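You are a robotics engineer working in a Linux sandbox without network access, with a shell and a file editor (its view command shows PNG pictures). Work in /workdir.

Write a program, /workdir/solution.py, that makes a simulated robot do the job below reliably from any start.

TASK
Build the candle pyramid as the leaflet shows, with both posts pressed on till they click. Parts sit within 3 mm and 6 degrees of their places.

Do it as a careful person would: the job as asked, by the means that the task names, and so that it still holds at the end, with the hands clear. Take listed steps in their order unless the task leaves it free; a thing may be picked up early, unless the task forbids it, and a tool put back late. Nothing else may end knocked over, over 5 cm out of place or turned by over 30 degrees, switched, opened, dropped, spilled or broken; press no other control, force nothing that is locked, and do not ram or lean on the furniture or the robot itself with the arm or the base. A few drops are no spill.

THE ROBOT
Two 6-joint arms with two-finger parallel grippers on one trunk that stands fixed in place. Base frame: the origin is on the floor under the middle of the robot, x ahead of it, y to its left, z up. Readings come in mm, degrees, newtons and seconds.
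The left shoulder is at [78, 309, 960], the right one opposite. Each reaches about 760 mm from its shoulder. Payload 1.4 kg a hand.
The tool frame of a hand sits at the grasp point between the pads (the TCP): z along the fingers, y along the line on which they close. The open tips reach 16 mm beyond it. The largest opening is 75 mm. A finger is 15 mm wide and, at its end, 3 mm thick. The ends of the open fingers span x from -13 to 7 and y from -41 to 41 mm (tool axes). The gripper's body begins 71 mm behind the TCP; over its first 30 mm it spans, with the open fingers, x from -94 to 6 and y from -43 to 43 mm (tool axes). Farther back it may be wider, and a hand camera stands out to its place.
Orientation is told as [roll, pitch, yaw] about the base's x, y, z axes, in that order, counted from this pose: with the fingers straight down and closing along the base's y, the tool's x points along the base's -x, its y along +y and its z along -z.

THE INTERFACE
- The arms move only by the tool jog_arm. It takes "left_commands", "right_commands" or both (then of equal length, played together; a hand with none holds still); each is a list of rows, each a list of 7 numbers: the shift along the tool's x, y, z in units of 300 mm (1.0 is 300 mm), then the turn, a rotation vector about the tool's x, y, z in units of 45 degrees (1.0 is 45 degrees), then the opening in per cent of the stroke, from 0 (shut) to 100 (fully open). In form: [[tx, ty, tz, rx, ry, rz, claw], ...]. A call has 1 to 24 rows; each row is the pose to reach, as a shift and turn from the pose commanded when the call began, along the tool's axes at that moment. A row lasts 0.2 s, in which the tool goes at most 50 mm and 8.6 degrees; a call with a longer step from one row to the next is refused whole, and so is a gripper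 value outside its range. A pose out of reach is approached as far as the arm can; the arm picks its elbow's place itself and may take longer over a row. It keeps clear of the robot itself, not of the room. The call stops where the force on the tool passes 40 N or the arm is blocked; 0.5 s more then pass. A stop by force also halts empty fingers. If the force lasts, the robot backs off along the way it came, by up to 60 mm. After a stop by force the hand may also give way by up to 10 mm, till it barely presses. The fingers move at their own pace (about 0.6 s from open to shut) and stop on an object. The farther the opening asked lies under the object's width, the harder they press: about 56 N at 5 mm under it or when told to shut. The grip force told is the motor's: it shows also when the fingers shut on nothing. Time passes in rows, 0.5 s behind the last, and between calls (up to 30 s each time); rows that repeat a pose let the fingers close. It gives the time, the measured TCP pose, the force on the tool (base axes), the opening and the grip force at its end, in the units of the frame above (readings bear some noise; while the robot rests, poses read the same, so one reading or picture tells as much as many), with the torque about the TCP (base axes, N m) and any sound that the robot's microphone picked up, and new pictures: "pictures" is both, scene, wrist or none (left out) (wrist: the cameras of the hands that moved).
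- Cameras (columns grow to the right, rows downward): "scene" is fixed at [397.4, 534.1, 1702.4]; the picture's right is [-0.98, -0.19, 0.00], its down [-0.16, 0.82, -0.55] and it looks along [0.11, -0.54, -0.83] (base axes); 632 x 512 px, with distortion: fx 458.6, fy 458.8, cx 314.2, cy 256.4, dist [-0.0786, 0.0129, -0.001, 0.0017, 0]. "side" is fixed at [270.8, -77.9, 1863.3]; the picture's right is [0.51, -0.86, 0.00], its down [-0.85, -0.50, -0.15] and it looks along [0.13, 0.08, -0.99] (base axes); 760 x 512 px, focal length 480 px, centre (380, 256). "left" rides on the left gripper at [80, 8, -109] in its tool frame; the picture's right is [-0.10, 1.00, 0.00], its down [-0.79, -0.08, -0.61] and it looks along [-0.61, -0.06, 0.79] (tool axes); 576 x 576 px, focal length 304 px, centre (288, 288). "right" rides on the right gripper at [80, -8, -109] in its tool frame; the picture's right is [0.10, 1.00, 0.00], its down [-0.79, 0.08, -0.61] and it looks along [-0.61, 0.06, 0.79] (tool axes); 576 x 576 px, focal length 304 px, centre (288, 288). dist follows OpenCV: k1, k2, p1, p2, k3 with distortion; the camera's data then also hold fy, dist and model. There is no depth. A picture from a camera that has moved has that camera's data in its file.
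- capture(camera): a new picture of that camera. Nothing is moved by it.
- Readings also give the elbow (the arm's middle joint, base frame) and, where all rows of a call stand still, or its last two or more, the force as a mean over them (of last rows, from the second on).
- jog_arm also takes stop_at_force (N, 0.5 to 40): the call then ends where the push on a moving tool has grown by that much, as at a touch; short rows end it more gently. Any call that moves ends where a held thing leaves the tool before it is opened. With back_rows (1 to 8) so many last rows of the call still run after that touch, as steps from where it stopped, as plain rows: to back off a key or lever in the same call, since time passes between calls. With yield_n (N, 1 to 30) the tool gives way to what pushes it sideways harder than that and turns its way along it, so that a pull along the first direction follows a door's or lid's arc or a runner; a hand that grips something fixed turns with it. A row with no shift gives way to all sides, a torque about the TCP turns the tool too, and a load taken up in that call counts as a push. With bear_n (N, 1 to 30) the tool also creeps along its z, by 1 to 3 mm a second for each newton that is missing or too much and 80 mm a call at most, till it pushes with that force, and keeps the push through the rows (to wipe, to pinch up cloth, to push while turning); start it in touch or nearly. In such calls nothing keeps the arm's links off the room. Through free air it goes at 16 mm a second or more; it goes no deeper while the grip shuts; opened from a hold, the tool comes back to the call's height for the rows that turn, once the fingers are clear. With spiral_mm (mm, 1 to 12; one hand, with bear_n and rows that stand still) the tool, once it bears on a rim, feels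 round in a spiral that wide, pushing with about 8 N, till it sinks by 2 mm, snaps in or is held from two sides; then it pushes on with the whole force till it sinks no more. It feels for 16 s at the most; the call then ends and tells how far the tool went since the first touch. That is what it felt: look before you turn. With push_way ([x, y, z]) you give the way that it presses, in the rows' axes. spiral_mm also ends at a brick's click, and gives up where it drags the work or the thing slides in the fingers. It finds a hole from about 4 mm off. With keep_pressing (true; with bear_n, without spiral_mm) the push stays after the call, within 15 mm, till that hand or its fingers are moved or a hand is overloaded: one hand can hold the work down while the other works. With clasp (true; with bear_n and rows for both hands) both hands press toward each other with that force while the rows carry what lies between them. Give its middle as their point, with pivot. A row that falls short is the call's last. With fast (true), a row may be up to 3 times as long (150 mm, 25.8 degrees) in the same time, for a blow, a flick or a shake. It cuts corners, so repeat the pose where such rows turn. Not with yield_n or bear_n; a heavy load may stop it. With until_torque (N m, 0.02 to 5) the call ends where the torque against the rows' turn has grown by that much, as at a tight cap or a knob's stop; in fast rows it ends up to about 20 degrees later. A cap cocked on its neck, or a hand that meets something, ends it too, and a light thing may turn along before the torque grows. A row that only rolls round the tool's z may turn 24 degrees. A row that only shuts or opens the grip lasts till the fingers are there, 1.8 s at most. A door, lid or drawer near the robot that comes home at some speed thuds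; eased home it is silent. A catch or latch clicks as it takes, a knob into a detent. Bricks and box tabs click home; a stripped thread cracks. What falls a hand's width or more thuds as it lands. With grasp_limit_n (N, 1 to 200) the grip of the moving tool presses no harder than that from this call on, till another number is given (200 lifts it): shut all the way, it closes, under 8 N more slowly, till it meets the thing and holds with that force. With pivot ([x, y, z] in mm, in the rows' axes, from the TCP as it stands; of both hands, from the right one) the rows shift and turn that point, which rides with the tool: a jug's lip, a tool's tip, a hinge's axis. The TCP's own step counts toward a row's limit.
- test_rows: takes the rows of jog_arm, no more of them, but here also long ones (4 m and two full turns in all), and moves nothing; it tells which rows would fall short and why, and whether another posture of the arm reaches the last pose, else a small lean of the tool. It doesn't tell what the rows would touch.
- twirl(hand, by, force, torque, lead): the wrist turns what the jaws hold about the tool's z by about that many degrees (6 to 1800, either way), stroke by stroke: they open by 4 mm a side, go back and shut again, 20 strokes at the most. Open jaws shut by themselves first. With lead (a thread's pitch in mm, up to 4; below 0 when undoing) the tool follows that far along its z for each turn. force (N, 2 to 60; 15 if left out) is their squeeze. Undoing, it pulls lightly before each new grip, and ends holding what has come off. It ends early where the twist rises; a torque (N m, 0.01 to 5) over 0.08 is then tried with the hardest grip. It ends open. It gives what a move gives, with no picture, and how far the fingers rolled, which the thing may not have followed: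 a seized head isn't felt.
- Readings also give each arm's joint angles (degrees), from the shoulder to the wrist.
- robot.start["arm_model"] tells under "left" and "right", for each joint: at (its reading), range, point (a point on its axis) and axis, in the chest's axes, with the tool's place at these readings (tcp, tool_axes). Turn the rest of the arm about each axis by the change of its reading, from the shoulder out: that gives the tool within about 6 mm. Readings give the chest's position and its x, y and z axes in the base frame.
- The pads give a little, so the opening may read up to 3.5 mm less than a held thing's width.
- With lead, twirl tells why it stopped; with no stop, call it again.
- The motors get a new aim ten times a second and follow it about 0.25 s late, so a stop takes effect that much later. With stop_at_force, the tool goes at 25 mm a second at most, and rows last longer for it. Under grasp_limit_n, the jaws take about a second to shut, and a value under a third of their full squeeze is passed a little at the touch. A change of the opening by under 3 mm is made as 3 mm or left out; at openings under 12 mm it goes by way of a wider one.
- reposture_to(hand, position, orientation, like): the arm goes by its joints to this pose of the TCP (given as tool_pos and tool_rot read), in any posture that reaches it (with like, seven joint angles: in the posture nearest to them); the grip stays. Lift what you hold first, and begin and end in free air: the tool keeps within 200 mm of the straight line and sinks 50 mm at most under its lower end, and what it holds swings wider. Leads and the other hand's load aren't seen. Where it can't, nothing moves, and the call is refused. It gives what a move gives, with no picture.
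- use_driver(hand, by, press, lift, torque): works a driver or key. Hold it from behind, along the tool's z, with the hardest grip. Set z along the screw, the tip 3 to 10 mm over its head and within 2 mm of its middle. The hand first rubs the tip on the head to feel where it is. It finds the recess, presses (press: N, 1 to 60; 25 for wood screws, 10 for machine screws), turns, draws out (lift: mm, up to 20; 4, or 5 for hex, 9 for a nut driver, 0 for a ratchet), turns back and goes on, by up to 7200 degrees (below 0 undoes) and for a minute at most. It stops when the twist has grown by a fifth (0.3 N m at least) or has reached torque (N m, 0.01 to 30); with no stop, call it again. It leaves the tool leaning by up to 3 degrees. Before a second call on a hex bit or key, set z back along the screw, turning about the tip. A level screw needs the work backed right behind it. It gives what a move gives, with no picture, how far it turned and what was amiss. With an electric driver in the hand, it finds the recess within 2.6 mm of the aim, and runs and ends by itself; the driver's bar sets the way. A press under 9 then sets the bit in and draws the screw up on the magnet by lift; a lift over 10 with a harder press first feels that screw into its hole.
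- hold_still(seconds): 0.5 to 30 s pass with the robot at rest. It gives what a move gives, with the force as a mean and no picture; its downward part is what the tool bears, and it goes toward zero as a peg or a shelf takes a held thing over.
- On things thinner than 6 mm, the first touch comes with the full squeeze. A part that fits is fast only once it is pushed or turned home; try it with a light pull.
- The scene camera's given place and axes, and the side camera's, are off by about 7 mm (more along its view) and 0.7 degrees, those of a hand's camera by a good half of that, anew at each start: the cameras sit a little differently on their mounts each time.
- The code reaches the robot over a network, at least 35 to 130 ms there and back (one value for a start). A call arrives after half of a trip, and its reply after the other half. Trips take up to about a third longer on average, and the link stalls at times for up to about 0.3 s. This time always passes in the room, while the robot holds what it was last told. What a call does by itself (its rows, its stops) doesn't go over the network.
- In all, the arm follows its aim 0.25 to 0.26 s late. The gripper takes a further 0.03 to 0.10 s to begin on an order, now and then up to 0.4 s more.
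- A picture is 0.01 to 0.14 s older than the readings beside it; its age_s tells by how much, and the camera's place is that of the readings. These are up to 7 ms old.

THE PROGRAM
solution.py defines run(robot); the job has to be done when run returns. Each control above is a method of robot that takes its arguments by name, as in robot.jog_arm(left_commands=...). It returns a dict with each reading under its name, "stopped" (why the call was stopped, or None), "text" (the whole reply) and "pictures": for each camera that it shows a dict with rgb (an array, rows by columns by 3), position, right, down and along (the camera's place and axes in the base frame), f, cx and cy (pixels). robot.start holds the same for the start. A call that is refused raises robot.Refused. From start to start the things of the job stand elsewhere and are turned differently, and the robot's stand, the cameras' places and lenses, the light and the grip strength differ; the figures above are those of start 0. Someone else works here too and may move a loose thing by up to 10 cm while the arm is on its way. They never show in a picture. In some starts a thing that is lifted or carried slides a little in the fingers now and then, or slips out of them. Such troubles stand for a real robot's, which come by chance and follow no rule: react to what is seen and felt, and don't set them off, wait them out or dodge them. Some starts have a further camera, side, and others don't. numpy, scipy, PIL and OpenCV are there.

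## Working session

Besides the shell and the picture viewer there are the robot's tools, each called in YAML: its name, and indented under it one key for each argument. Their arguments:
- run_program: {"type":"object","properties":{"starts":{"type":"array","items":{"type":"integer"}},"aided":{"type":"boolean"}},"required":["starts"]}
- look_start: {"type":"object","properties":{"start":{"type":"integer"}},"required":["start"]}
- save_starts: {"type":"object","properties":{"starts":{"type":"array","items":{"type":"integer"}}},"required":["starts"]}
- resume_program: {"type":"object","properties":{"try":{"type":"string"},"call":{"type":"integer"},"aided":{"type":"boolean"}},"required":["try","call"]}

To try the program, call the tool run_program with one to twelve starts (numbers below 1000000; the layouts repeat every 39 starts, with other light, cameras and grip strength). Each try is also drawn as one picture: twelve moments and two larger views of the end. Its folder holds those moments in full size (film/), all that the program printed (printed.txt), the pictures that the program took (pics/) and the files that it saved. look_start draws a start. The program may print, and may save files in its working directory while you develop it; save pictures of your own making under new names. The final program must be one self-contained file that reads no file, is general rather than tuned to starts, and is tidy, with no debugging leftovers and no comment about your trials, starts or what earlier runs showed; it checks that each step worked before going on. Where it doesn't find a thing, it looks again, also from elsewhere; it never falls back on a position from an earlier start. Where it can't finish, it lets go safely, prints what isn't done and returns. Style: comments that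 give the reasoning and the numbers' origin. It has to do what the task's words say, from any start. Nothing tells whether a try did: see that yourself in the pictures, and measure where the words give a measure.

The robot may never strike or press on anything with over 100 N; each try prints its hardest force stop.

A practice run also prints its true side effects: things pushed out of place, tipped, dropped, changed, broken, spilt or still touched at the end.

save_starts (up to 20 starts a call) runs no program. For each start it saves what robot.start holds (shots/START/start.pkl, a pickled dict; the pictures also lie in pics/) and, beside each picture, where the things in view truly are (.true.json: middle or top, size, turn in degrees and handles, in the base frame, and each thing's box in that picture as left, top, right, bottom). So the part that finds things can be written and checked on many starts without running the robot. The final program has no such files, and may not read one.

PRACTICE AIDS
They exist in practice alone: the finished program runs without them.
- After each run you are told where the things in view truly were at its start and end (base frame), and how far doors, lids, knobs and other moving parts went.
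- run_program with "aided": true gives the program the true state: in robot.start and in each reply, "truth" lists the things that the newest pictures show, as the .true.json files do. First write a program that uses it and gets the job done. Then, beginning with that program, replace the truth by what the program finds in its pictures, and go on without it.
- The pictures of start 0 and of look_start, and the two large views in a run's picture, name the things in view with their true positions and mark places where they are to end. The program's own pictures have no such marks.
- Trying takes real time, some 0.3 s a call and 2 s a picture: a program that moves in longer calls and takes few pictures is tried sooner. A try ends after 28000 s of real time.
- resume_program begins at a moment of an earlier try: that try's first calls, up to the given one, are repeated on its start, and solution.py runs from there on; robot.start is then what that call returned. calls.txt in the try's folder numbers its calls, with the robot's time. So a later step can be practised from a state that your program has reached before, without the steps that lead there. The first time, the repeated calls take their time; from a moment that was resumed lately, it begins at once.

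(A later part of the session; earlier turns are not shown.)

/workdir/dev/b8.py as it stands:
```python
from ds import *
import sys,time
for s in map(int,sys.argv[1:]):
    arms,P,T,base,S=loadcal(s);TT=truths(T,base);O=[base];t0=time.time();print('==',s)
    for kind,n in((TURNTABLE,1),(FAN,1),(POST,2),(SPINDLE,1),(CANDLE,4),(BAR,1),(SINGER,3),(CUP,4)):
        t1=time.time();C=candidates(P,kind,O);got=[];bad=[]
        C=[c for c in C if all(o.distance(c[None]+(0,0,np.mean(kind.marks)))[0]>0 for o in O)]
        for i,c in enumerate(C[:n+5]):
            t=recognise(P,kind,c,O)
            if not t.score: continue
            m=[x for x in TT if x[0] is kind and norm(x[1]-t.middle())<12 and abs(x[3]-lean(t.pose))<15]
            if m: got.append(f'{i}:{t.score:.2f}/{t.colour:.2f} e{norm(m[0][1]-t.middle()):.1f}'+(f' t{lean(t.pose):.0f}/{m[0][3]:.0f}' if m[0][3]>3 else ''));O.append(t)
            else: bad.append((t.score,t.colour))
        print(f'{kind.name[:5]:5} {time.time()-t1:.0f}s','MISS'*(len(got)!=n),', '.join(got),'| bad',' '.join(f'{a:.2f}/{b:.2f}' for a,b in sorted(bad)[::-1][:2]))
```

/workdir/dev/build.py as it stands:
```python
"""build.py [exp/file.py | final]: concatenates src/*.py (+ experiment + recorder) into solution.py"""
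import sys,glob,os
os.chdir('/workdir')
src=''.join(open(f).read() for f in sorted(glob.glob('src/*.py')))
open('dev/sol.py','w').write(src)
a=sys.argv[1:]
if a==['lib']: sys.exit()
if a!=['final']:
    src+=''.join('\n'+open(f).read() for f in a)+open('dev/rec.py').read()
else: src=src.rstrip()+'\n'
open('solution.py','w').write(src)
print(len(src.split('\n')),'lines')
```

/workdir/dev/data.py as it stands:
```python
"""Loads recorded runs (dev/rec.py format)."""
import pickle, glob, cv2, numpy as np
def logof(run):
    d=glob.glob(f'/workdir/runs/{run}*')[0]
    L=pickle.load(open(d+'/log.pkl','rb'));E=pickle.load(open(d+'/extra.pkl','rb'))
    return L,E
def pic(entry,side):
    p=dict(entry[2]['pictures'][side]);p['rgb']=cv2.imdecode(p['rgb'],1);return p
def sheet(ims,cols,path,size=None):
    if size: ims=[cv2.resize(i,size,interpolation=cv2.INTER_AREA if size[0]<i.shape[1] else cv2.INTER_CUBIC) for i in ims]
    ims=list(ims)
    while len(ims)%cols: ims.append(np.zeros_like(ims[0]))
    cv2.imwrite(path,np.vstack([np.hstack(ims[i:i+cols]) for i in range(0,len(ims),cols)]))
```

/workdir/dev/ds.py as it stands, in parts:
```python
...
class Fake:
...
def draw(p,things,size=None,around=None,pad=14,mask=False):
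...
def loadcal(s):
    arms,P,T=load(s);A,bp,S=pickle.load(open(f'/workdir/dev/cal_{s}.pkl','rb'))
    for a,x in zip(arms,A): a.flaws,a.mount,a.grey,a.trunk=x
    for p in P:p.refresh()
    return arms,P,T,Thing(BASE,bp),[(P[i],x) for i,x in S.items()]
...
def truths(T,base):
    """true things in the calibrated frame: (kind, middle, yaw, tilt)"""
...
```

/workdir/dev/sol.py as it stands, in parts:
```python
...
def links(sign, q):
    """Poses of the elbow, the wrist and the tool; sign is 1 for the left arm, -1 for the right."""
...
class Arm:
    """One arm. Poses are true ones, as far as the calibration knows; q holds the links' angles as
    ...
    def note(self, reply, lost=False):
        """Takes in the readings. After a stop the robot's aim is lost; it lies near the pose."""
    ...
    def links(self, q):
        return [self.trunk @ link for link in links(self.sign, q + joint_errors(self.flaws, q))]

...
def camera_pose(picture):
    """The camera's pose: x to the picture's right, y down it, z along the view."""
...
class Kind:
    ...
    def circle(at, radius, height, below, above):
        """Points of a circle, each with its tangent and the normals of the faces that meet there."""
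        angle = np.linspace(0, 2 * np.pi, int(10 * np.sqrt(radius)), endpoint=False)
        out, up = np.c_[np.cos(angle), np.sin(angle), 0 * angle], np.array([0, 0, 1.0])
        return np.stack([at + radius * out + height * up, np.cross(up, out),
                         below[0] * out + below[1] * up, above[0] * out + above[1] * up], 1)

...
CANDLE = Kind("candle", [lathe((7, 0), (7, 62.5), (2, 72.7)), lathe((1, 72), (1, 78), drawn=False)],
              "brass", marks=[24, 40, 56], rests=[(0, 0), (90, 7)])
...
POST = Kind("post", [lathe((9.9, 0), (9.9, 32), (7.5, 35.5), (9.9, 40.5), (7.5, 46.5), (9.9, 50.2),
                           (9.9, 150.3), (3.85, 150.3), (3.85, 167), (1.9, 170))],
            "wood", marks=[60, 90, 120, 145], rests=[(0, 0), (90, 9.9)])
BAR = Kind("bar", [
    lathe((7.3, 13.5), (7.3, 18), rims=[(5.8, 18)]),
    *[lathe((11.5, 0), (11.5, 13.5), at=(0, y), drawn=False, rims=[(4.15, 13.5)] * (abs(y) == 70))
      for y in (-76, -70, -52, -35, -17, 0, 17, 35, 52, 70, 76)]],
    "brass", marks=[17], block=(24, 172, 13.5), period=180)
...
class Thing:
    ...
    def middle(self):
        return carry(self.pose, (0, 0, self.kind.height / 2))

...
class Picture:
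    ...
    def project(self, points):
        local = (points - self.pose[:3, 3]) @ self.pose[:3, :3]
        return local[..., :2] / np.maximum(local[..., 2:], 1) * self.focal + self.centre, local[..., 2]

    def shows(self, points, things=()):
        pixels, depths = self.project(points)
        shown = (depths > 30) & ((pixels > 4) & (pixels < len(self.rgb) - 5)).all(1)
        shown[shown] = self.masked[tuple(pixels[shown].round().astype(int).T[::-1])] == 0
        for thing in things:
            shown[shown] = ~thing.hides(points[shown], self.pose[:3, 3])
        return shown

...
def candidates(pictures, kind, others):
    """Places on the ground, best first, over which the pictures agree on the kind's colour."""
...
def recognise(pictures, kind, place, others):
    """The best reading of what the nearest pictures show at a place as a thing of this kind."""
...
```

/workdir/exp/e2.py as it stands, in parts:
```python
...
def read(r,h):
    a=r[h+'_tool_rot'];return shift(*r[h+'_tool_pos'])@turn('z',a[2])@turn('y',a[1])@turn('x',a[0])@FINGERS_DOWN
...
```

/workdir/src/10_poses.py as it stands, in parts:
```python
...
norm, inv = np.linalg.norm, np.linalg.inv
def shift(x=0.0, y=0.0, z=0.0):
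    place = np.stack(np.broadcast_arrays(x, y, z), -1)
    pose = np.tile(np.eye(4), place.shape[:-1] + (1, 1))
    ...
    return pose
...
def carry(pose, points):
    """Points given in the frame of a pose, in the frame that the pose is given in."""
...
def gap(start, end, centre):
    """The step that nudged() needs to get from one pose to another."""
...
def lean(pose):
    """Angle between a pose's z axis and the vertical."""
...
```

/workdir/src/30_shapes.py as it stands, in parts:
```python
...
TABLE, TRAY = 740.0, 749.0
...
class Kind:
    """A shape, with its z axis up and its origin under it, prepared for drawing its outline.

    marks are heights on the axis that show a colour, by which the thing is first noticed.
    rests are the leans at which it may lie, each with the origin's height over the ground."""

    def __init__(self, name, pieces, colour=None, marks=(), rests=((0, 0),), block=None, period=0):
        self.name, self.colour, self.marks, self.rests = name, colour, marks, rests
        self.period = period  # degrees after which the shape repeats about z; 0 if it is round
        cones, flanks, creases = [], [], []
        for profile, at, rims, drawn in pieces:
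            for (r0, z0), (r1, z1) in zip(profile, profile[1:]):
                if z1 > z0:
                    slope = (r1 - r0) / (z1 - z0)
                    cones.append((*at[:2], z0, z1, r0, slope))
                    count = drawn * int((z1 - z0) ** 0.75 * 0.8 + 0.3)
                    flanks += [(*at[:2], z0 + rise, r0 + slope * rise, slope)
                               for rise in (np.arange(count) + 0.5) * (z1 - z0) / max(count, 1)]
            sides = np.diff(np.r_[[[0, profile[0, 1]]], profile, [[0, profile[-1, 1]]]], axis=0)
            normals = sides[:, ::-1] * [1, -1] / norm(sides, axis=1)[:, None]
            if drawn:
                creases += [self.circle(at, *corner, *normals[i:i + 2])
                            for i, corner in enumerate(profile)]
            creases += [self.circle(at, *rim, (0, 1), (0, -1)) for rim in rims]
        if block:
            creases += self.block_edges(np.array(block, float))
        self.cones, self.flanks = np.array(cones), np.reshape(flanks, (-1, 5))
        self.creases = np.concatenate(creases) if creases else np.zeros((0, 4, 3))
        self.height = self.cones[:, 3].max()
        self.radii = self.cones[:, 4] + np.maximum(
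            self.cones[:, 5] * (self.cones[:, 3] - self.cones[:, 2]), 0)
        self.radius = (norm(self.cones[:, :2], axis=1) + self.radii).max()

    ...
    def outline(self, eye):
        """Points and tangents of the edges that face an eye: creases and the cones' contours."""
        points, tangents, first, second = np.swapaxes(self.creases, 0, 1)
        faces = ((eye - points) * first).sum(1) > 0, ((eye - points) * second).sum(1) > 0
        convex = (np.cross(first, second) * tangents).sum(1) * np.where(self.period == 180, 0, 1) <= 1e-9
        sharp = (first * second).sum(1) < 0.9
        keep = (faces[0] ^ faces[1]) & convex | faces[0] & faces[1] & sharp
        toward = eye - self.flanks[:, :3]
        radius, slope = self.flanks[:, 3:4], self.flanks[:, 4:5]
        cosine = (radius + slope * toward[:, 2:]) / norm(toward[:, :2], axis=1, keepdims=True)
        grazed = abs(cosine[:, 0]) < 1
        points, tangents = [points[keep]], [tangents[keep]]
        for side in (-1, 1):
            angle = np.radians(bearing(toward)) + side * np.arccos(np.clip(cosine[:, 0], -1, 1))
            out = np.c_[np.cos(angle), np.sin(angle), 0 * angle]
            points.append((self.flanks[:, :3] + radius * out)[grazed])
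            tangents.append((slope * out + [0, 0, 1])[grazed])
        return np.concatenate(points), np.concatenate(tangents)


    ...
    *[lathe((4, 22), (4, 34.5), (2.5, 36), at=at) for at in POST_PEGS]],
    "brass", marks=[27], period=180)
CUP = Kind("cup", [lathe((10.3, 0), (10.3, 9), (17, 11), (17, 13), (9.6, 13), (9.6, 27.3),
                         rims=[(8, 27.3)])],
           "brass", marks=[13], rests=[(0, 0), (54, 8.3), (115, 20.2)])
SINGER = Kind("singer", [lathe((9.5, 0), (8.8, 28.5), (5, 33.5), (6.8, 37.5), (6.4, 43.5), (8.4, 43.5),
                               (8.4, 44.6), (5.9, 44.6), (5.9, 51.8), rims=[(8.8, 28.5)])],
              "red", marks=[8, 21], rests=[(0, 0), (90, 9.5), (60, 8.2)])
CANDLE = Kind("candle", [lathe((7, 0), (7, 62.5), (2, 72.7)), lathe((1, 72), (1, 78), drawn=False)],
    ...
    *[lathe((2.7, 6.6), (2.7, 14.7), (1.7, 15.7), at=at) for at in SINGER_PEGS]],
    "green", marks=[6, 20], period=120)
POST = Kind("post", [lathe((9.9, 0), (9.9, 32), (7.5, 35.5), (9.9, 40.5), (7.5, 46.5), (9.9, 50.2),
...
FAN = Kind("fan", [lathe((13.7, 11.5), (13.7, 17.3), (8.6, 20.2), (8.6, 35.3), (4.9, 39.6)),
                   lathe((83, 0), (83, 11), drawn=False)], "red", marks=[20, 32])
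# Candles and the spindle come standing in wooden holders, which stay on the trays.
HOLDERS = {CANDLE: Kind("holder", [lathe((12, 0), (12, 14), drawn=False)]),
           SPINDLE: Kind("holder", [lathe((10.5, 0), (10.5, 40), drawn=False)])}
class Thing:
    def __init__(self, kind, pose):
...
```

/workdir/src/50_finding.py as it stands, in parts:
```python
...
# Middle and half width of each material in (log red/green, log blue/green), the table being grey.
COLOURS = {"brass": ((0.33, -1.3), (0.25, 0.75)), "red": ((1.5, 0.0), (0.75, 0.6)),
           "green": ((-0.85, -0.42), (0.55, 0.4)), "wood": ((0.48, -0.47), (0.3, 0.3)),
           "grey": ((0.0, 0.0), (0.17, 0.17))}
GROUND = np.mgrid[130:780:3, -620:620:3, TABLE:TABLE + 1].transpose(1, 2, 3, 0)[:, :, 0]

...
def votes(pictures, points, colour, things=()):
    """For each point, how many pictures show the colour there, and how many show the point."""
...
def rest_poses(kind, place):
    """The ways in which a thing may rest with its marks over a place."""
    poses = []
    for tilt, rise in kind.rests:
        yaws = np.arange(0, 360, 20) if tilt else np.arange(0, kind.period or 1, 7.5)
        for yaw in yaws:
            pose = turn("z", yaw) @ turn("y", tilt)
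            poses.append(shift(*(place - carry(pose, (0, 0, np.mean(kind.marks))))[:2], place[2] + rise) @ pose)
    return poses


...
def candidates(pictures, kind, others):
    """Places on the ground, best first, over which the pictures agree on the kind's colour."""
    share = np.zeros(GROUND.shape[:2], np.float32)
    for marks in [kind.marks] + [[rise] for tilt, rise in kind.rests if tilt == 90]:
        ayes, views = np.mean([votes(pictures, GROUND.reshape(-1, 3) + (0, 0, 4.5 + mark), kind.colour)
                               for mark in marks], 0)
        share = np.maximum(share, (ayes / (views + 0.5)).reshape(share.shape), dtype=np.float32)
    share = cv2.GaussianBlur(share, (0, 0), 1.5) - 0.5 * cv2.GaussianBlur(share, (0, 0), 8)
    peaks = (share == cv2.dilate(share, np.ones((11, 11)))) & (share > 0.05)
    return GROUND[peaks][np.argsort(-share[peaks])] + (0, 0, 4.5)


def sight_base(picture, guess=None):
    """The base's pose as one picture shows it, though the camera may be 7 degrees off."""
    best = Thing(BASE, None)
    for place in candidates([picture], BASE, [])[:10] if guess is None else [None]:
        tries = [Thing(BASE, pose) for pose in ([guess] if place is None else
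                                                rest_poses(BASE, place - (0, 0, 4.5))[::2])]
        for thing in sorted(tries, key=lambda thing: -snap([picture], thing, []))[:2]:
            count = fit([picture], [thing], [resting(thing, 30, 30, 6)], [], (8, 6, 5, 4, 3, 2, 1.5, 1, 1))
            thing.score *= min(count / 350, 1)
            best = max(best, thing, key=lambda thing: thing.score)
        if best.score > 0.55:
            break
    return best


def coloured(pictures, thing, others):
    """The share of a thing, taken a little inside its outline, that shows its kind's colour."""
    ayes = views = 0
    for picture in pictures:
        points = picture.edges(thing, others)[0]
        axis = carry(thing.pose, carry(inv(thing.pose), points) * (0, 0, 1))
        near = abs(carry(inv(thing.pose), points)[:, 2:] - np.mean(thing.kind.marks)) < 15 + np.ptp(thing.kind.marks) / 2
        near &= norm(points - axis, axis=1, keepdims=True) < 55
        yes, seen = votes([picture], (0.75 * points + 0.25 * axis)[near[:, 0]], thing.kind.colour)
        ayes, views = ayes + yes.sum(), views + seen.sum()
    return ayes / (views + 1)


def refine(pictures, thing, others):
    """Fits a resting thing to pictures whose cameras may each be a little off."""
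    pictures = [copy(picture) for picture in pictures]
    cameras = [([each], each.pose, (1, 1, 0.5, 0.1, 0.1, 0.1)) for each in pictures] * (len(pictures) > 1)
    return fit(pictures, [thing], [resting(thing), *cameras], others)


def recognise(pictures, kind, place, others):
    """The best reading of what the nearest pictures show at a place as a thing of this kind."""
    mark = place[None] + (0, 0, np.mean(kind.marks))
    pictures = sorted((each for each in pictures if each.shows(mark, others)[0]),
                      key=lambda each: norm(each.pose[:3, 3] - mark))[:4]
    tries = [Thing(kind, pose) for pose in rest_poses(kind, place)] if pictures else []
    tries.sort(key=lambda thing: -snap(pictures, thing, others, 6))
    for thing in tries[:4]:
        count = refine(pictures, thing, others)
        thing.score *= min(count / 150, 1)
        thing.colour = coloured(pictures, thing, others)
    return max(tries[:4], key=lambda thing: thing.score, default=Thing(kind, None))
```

View /workdir/v/a.png

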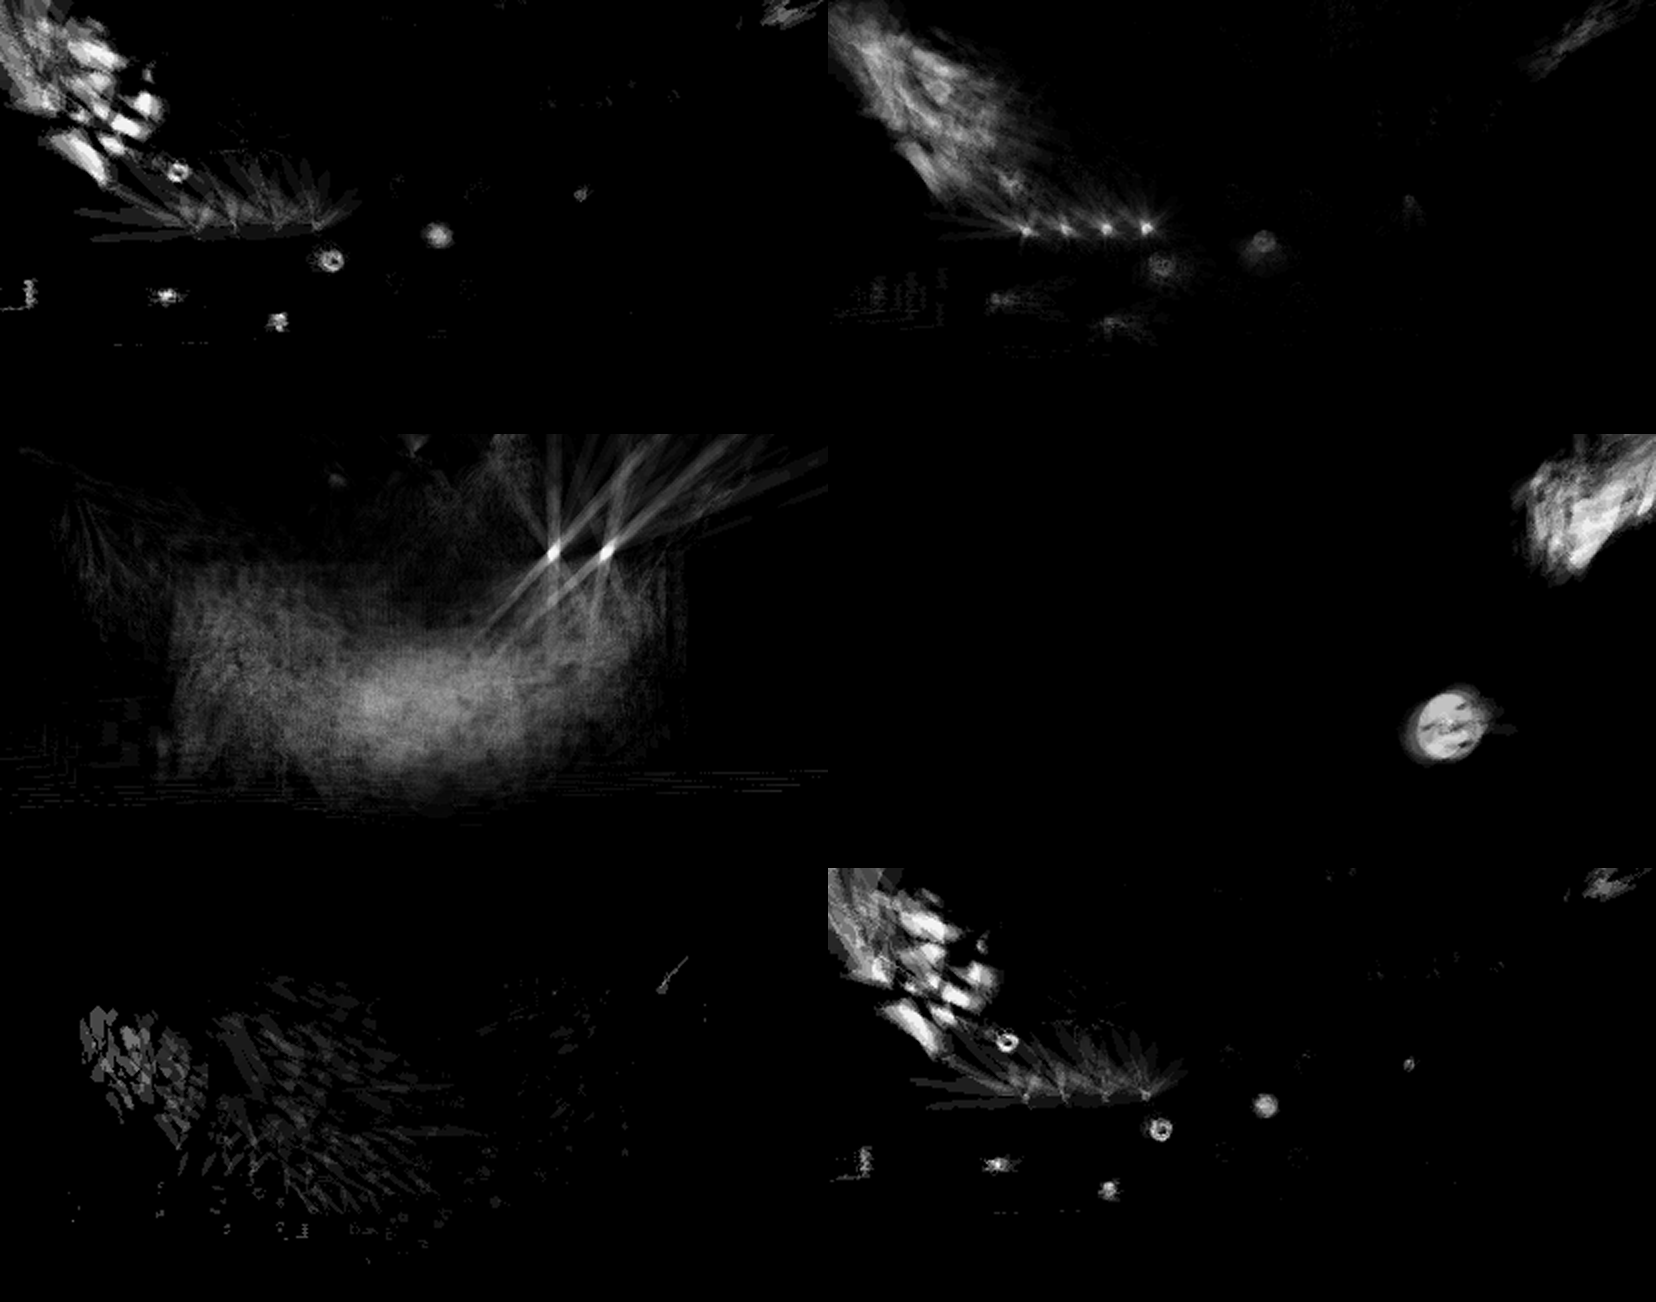

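```bash
cd /workdir && python - <<'E'
import re
s=open('src/30_shapes.py').read()
s=s.replace('''    marks are heights on the axis that show a colour, by which the thing is first noticed.
''','''    marks are heights on the axis around which, out to about patch, the thing shows a colour.
''')
s=s.replace('''def __init__(self, name, pieces, colour=None, marks=(), rests=((0, 0),), block=None, period=0):
        self.name, self.colour, self.marks, self.rests = name, colour, marks, rests
''','''def __init__(self, name, pieces, colour=None, marks=(), patch=6, rests=((0, 0),), block=None,
                 period=0):
        self.name, self.colour, self.marks, self.patch, self.rests = name, colour, marks, patch, rests
''')
s=s.replace('"brass", marks=[27], period','"brass", marks=[27], patch=13, period').replace('"brass", marks=[13], rests','"brass", marks=[13], patch=14, rests').replace('marks=[8, 21], rests','marks=[6, 18], patch=9, rests').replace('marks=[6, 20], period','marks=[6], patch=40, period').replace('marks=[20, 32])','marks=[18, 30], patch=10)')
s=s.replace("(first * second).sum(1) < 0.9","(first * second).sum(1) < 0.85")
open('src/30_shapes.py','w').write(s)
s=open('src/50_finding.py').read()
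a=s.index('COLOURS =');b=s.index('GROUND =')
s=s[:a]+'''COLOURS = {"brass": ((0.27, -0.87), (0.3, 0.45)), "red": ((1.2, 0.0), (0.55, 0.35)),
           "green": ((-0.5, -0.3), (0.36, 0.25)), "wood": ((0.36, -0.27), (0.2, 0.18)),
           "grey": ((0.0, 0.0), (0.12, 0.12))}
'''+s[b:]
s=s.replace("np.arange(0, kind.period or 1, 7.5)","np.arange(0, kind.period or 1, 340 / kind.radius)").replace("place - (0, 0, 4.5))[::2]","place - (0, 0, 4.5))[::4]")
a=s.index('    share = np.zeros(GROUND');b=s.index('    return GROUND[peaks]')
s=s[:a]+'''    blobs = []
    for marks in [kind.marks] + [[rise] for tilt, rise in kind.rests if tilt > 85 and kind is not CUP]:
        ayes, views = np.mean([votes(pictures, GROUND.reshape(-1, 3) + (0, 0, 4.5 + mark), kind.colour)
                               for mark in marks], 0)
        share = (ayes / (views + 0.5)).reshape(GROUND.shape[:2])
        # A patch of the right size stands out from its surroundings; a cloth of that colour doesn't.
        blobs.append(cv2.GaussianBlur(share, (0, 0), kind.patch / 5)
                     - cv2.GaussianBlur(share, (0, 0), kind.patch * 0.8))
    share = blobs[0] if len(blobs) == 1 else np.maximum(blobs[0], 0.8 * blobs[1])
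    peaks = (share == cv2.dilate(share, np.ones((11, 11)))) & (share > 0.04)
'''+s[b:]
a=s.index('def coloured');b=s.index('def refine')
s=s[:a]+'''def coloured(pictures, thing, others):
    """How well a thing shows its colour on the patch around its marks, at best 1."""
    spokes = np.array([(np.cos(a), np.sin(a), 0) for a in np.arange(12) * np.pi / 6])
    points = np.concatenate([thing.kind.patch * spokes + (0, 0, mark) for mark in thing.kind.marks])
    ayes, views = votes(pictures, carry(thing.pose, points), thing.kind.colour,
                        [other for other in others if other is not thing])
    return ayes.sum() / (views.sum() + 1)


'''+s[b:]
s=s.replace('''    tries.sort(key''','''    if kind in HOLDERS:
        others = [*others, Thing(HOLDERS[kind], shift(*place[:2], TRAY))]
    tries.sort(key''')
open('src/50_finding.py','w').write(s)
E
python dev/build.py lib; cd dev; python b8.py 39 49 > /tmp/o1 2>&1 & python b8.py 61 64 > /tmp/o2 2>&1; wait; cat /tmp/o1 /tmp/o2
```

```text
== 39
turnt 2s  0:0.81/0.93 e1.9 | bad 0.30/0.88
fan   1s  0:0.77/0.69 e2.3 | bad 0.41/0.45 0.36/0.19
post  3s  2:0.74/0.74 e0.7, 3:0.78/0.63 e5.1 | bad 0.37/0.21 0.26/0.19
spind 2s  0:0.76/0.94 e5.3 | bad 0.38/0.73 0.34/0.37
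candl 3s  0:0.51/0.91 e2.3, 1:0.72/0.90 e4.7, 2:0.76/0.82 e4.7, 3:0.71/0.79 e3.2 | bad 0.51/0.04 0.50/0.06
bar   5s  1:0.79/0.90 e1.7 | bad 0.33/0.69 0.32/0.65
singe 4s  0:0.82/0.65 e2.7, 1:0.66/0.70 e1.8 t89/90, 2:0.79/0.52 e1.8 | bad 0.58/0.04 0.39/0.32
cup   4s  1:0.67/0.60 e0.4, 3:0.67/0.61 e1.2, 4:0.71/0.57 e0.9, 5:0.70/0.53 e1.4 t53/54 | bad 0.38/0.43 0.37/0.63
== 49
turnt 2s  0:0.72/0.98 e3.2 t10/10 | bad 0.26/0.77
fan   1s  0:0.69/0.70 e3.6 | bad 0.42/0.46 0.41/0.33
post  3s  1:0.75/0.68 e5.0, 2:0.71/0.75 e2.0 | bad 0.32/0.21 0.29/0.06
spind 2s  1:0.64/0.48 e3.4 | bad 0.37/0.55 0.34/0.35
candl 3s  0:0.37/0.86 e1.6, 1:0.50/0.88 e4.4, 3:0.45/0.72 e3.3, 4:0.48/0.48 e4.4 | bad 0.45/0.02 0.42/0.25
bar   3s MISS  | bad 0.24/0.61 0.22/0.00
singe 3s  0:0.83/0.64 e1.9, 1:0.79/0.60 e2.8, 2:0.81/0.43 e1.4 | bad 0.43/0.08 0.41/0.25
cup   4s  1:0.51/0.68 e1.9, 2:0.43/0.49 e1.0 t120/115, 4:0.59/0.76 e4.5, 5:0.49/0.63 e3.3 t54/54 | bad 0.30/0.53 0.29/0.88
== 61
turnt 1s  0:0.78/0.94 e1.1 | bad 0.21/0.79
fan   1s  0:0.75/0.64 e1.8 | bad 0.40/0.14 0.36/0.18
post  4s  1:0.70/0.72 e5.9, 3:0.57/0.73 e1.5 | bad 0.27/0.76 0.26/0.14
spind 2s  0:0.58/0.63 e3.4 | bad 0.40/0.05 0.38/0.51
candl 4s  0:0.66/0.91 e3.9, 1:0.57/0.86 e1.9, 2:0.60/0.81 e3.6, 3:0.51/0.65 e1.5 | bad 0.42/0.52 0.39/0.40
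bar   5s  4:0.75/0.94 e1.1 | bad 0.28/0.78 0.28/0.67
singe 4s  0:0.73/0.53 e2.5, 1:0.73/0.89 e0.4 t56/56, 2:0.74/0.48 e1.1 | bad 0.46/0.08 0.39/0.07
cup   5s  0:0.62/0.67 e0.1 t47/47, 2:0.62/0.65 e1.8, 3:0.64/0.67 e1.8, 7:0.63/0.47 e0.7 | bad 0.40/0.79 0.36/0.94
== 64
turnt 2s  0:0.71/0.95 e3.7 | bad 0.16/0.93 0.15/0.76
fan   1s  0:0.72/0.71 e2.4 | bad 0.32/0.07 0.27/0.27
post  3s MISS 3:0.70/0.92 e1.9 | bad 0.25/0.15 0.25/0.20
spind 2s  1:0.73/0.55 e6.0 | bad 0.34/0.18 0.33/0.00
candl 3s MISS 0:0.50/0.87 e1.6, 1:0.52/0.85 e1.7, 4:0.46/0.73 e2.3 | bad 0.49/0.11 0.48/0.12
bar   3s  4:0.78/0.42 e4.9 | bad 0.31/0.80 0.29/0.57
singe 2s  0:0.75/0.32 e7.8, 1:0.73/0.42 e5.3, 2:0.59/0.28 e3.5 | bad 
cup   4s MISS 0:0.53/0.67 e5.0, 6:0.54/0.24 e1.3 t54/54, 7:0.48/0.56 e3.5 | bad 0.52/0.43 0.44/0.05
```

```bash
cd /workdir/dev; cat > b10.py <<'E'
from ds import *
ims=[]
for s,sel in((49,[(CANDLE,0),(CANDLE,2),(BAR,0)]),(64,[(POST,0),(POST,1),(CANDLE,0),(CUP,0),(CUP,1)])):
    arms,P,T,base,S=loadcal(s);TT=truths(T,base)
    for kind,j in sel:
        k,m,yaw,tilt=[x for x in TT if x[0] is kind][j];C=candidates(P,kind,[]);d=norm(C[:,:2]-m[:2],axis=1);c=C[d.argmin()]
        t=recognise(P,kind,c,[base]);print(s,kind.name,m,tilt,'rank',d.argmin(),'off',c[:2]-m[:2],t.middle()-m,round(lean(t.pose)),round(t.score,2),round(t.colour,2))
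        mark=c[None]+(0,0,np.mean(kind.marks));Q=sorted((e for e in P if e.shows(mark,[base])[0]),key=lambda e:norm(e.pose[:3,3]-mark))[:4]
        im=[draw(p,[t],235,t,8) for p in Q];ims+=im+[im[0]*0]*(4-len(im))
sheet(ims,8,'../v/a.png')
E
python b10.py
```

```text
49 candle [430.   321.42 786.  ] 0 rank 1 off [3.   0.58] [ 2.95 -0.44  3.28] 1 0.5 0.88
49 candle [433.62 201.48 786.  ] 0 rank 3 off [2.38 0.52] [1.93 0.13 2.67] 1 0.45 0.72
49 bar [ 483.23 -250.23  758.  ] 0 rank 6 off [ 3.77 -0.77] [-1.4  -0.91 -0.03] 1 0.78 0.65
64 post [ 435.41 -176.9   834.  ] 0 rank 7 off [3.59 0.9 ] [ 5.13  4.32 -0.88] 0 0.67 0.95
64 post [441.86 -91.14 834.  ] 0 rank 3 off [ 6.14 -0.86] [ 1.87  0.11 -0.08] 0 0.7 0.92
64 candle [324.27 452.2  786.  ] 0 rank 14 off [6.73 4.8 ] [-2.18  1.53 -0.1 ] 0 0.51 0.65
64 cup [230.77 502.35 756.  ] 46 rank 2 off [-1.77 -3.35] [ -4.9  -10.97   3.03] 43 0.52 0.43
64 cup [328.64 497.   753.  ] 0 rank 8 off [-15.64 -13.  ] [-3.26  0.9  -0.82] 0 0.46 0.57
```

View /workdir/v/a.png

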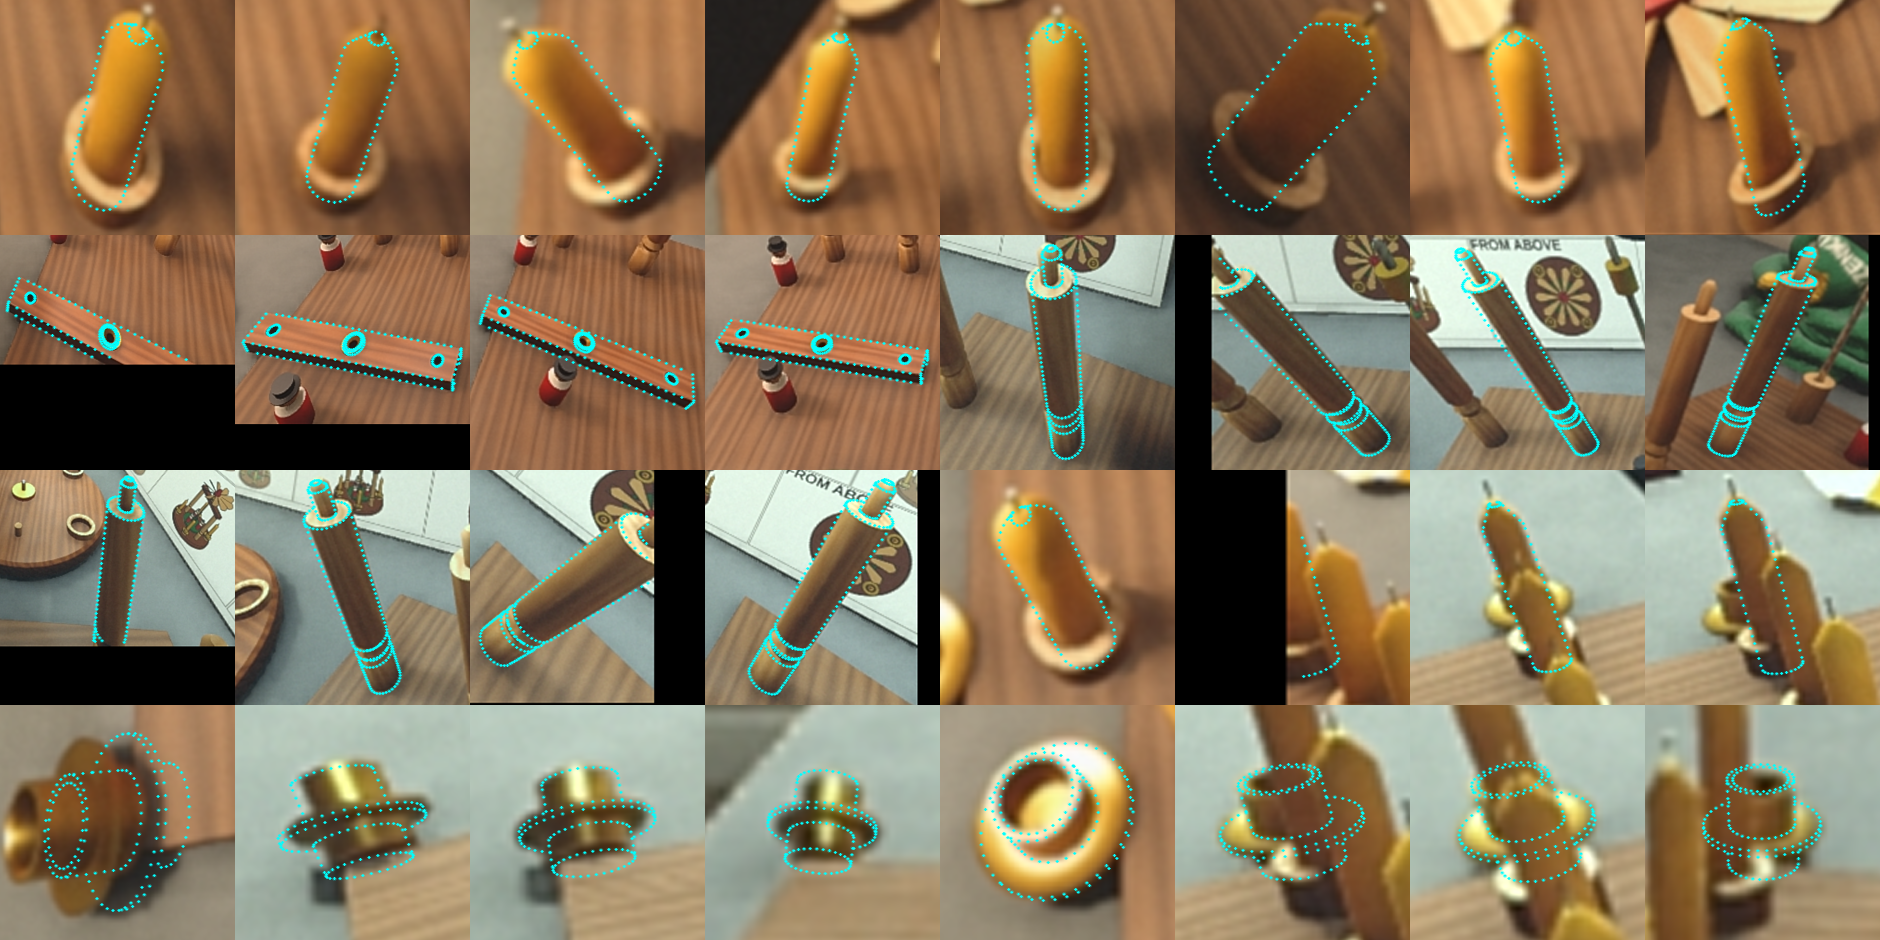

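```bash
cd /workdir
cd dev; cat > b11.py <<'E'
from ds import *
ims=[]
for s in(39,64):
  arms,P,T,base,S=loadcal(s)
  for i in(0,5,6,11,16,21):
    p=P[i];im=np.ascontiguousarray((np.sqrt(p.rgb[...,::-1]/255.)*255).astype(np.uint8))
    for (x,z),c in(((160,830),(0,255,255)),((160,893),(0,0,255)),((130,830),(255,255,0))):
        uv,d=p.project(np.array([(x,y,z) for y in range(-420,421,10)],float))
        for u in uv[d>20]: cv2.circle(im,tuple(np.clip(u,-99,999).astype(int)),2,c,-1)
    ims.append(im[::-1,::-1])
sheet([np.ascontiguousarray(i) for i in ims],6,'../v/a.png',(320,320))
L,E=logof('016_start64');a=Arm(Fake(L),'left')
for e in E[:4]:
    p=pic(L[e[5]],'left');a.note(L[e[5]-1][2],True);print(gap(links(1,a.aim)[2],camera_pose(p)@inv(a.mount),links(1,a.aim)[2][:3,3]),p['position'],p['right'])
print(L[0][2]['arm_model'].keys(),L[0][2].keys())
E
python b11.py
```

```text
[ 0.33 -0.19 -0.32 -0.06 -0.02 -0.05] [ 168.7  406.8 1095.4] [0.1 1.  0. ]
[ 0.18 -0.51  0.06 -0.02  0.   -0.05] [ 273.9  405.  1078.9] [0.1  1.   0.02]
[ 0.62 -0.44  0.29 -0.06 -0.   -0.09] [ 341.   386.  1051.4] [0.09 1.   0.04]
[ 0.36 -0.29 -0.11  0.05 -0.   -0.08] [ 336.3  224.1 1050.2] [0.35 0.94 0.05]
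dict_keys(['left', 'right']) dict_keys(['stopped', 'text', 'clock', 'left_tool_pos', 'left_tool_rot', 'left_force', 'left_ft_torque', 'left_width', 'left_grasp_force', 'left_joint angles', 'left_elbow', 'right_tool_pos', 'right_tool_rot', 'right_force', 'right_ft_torque', 'right_width', 'right_grasp_force', 'right_joint angles', 'right_elbow', 'chest position', 'chest axes', 'truth', 'pictures', 'arm_model'])
```

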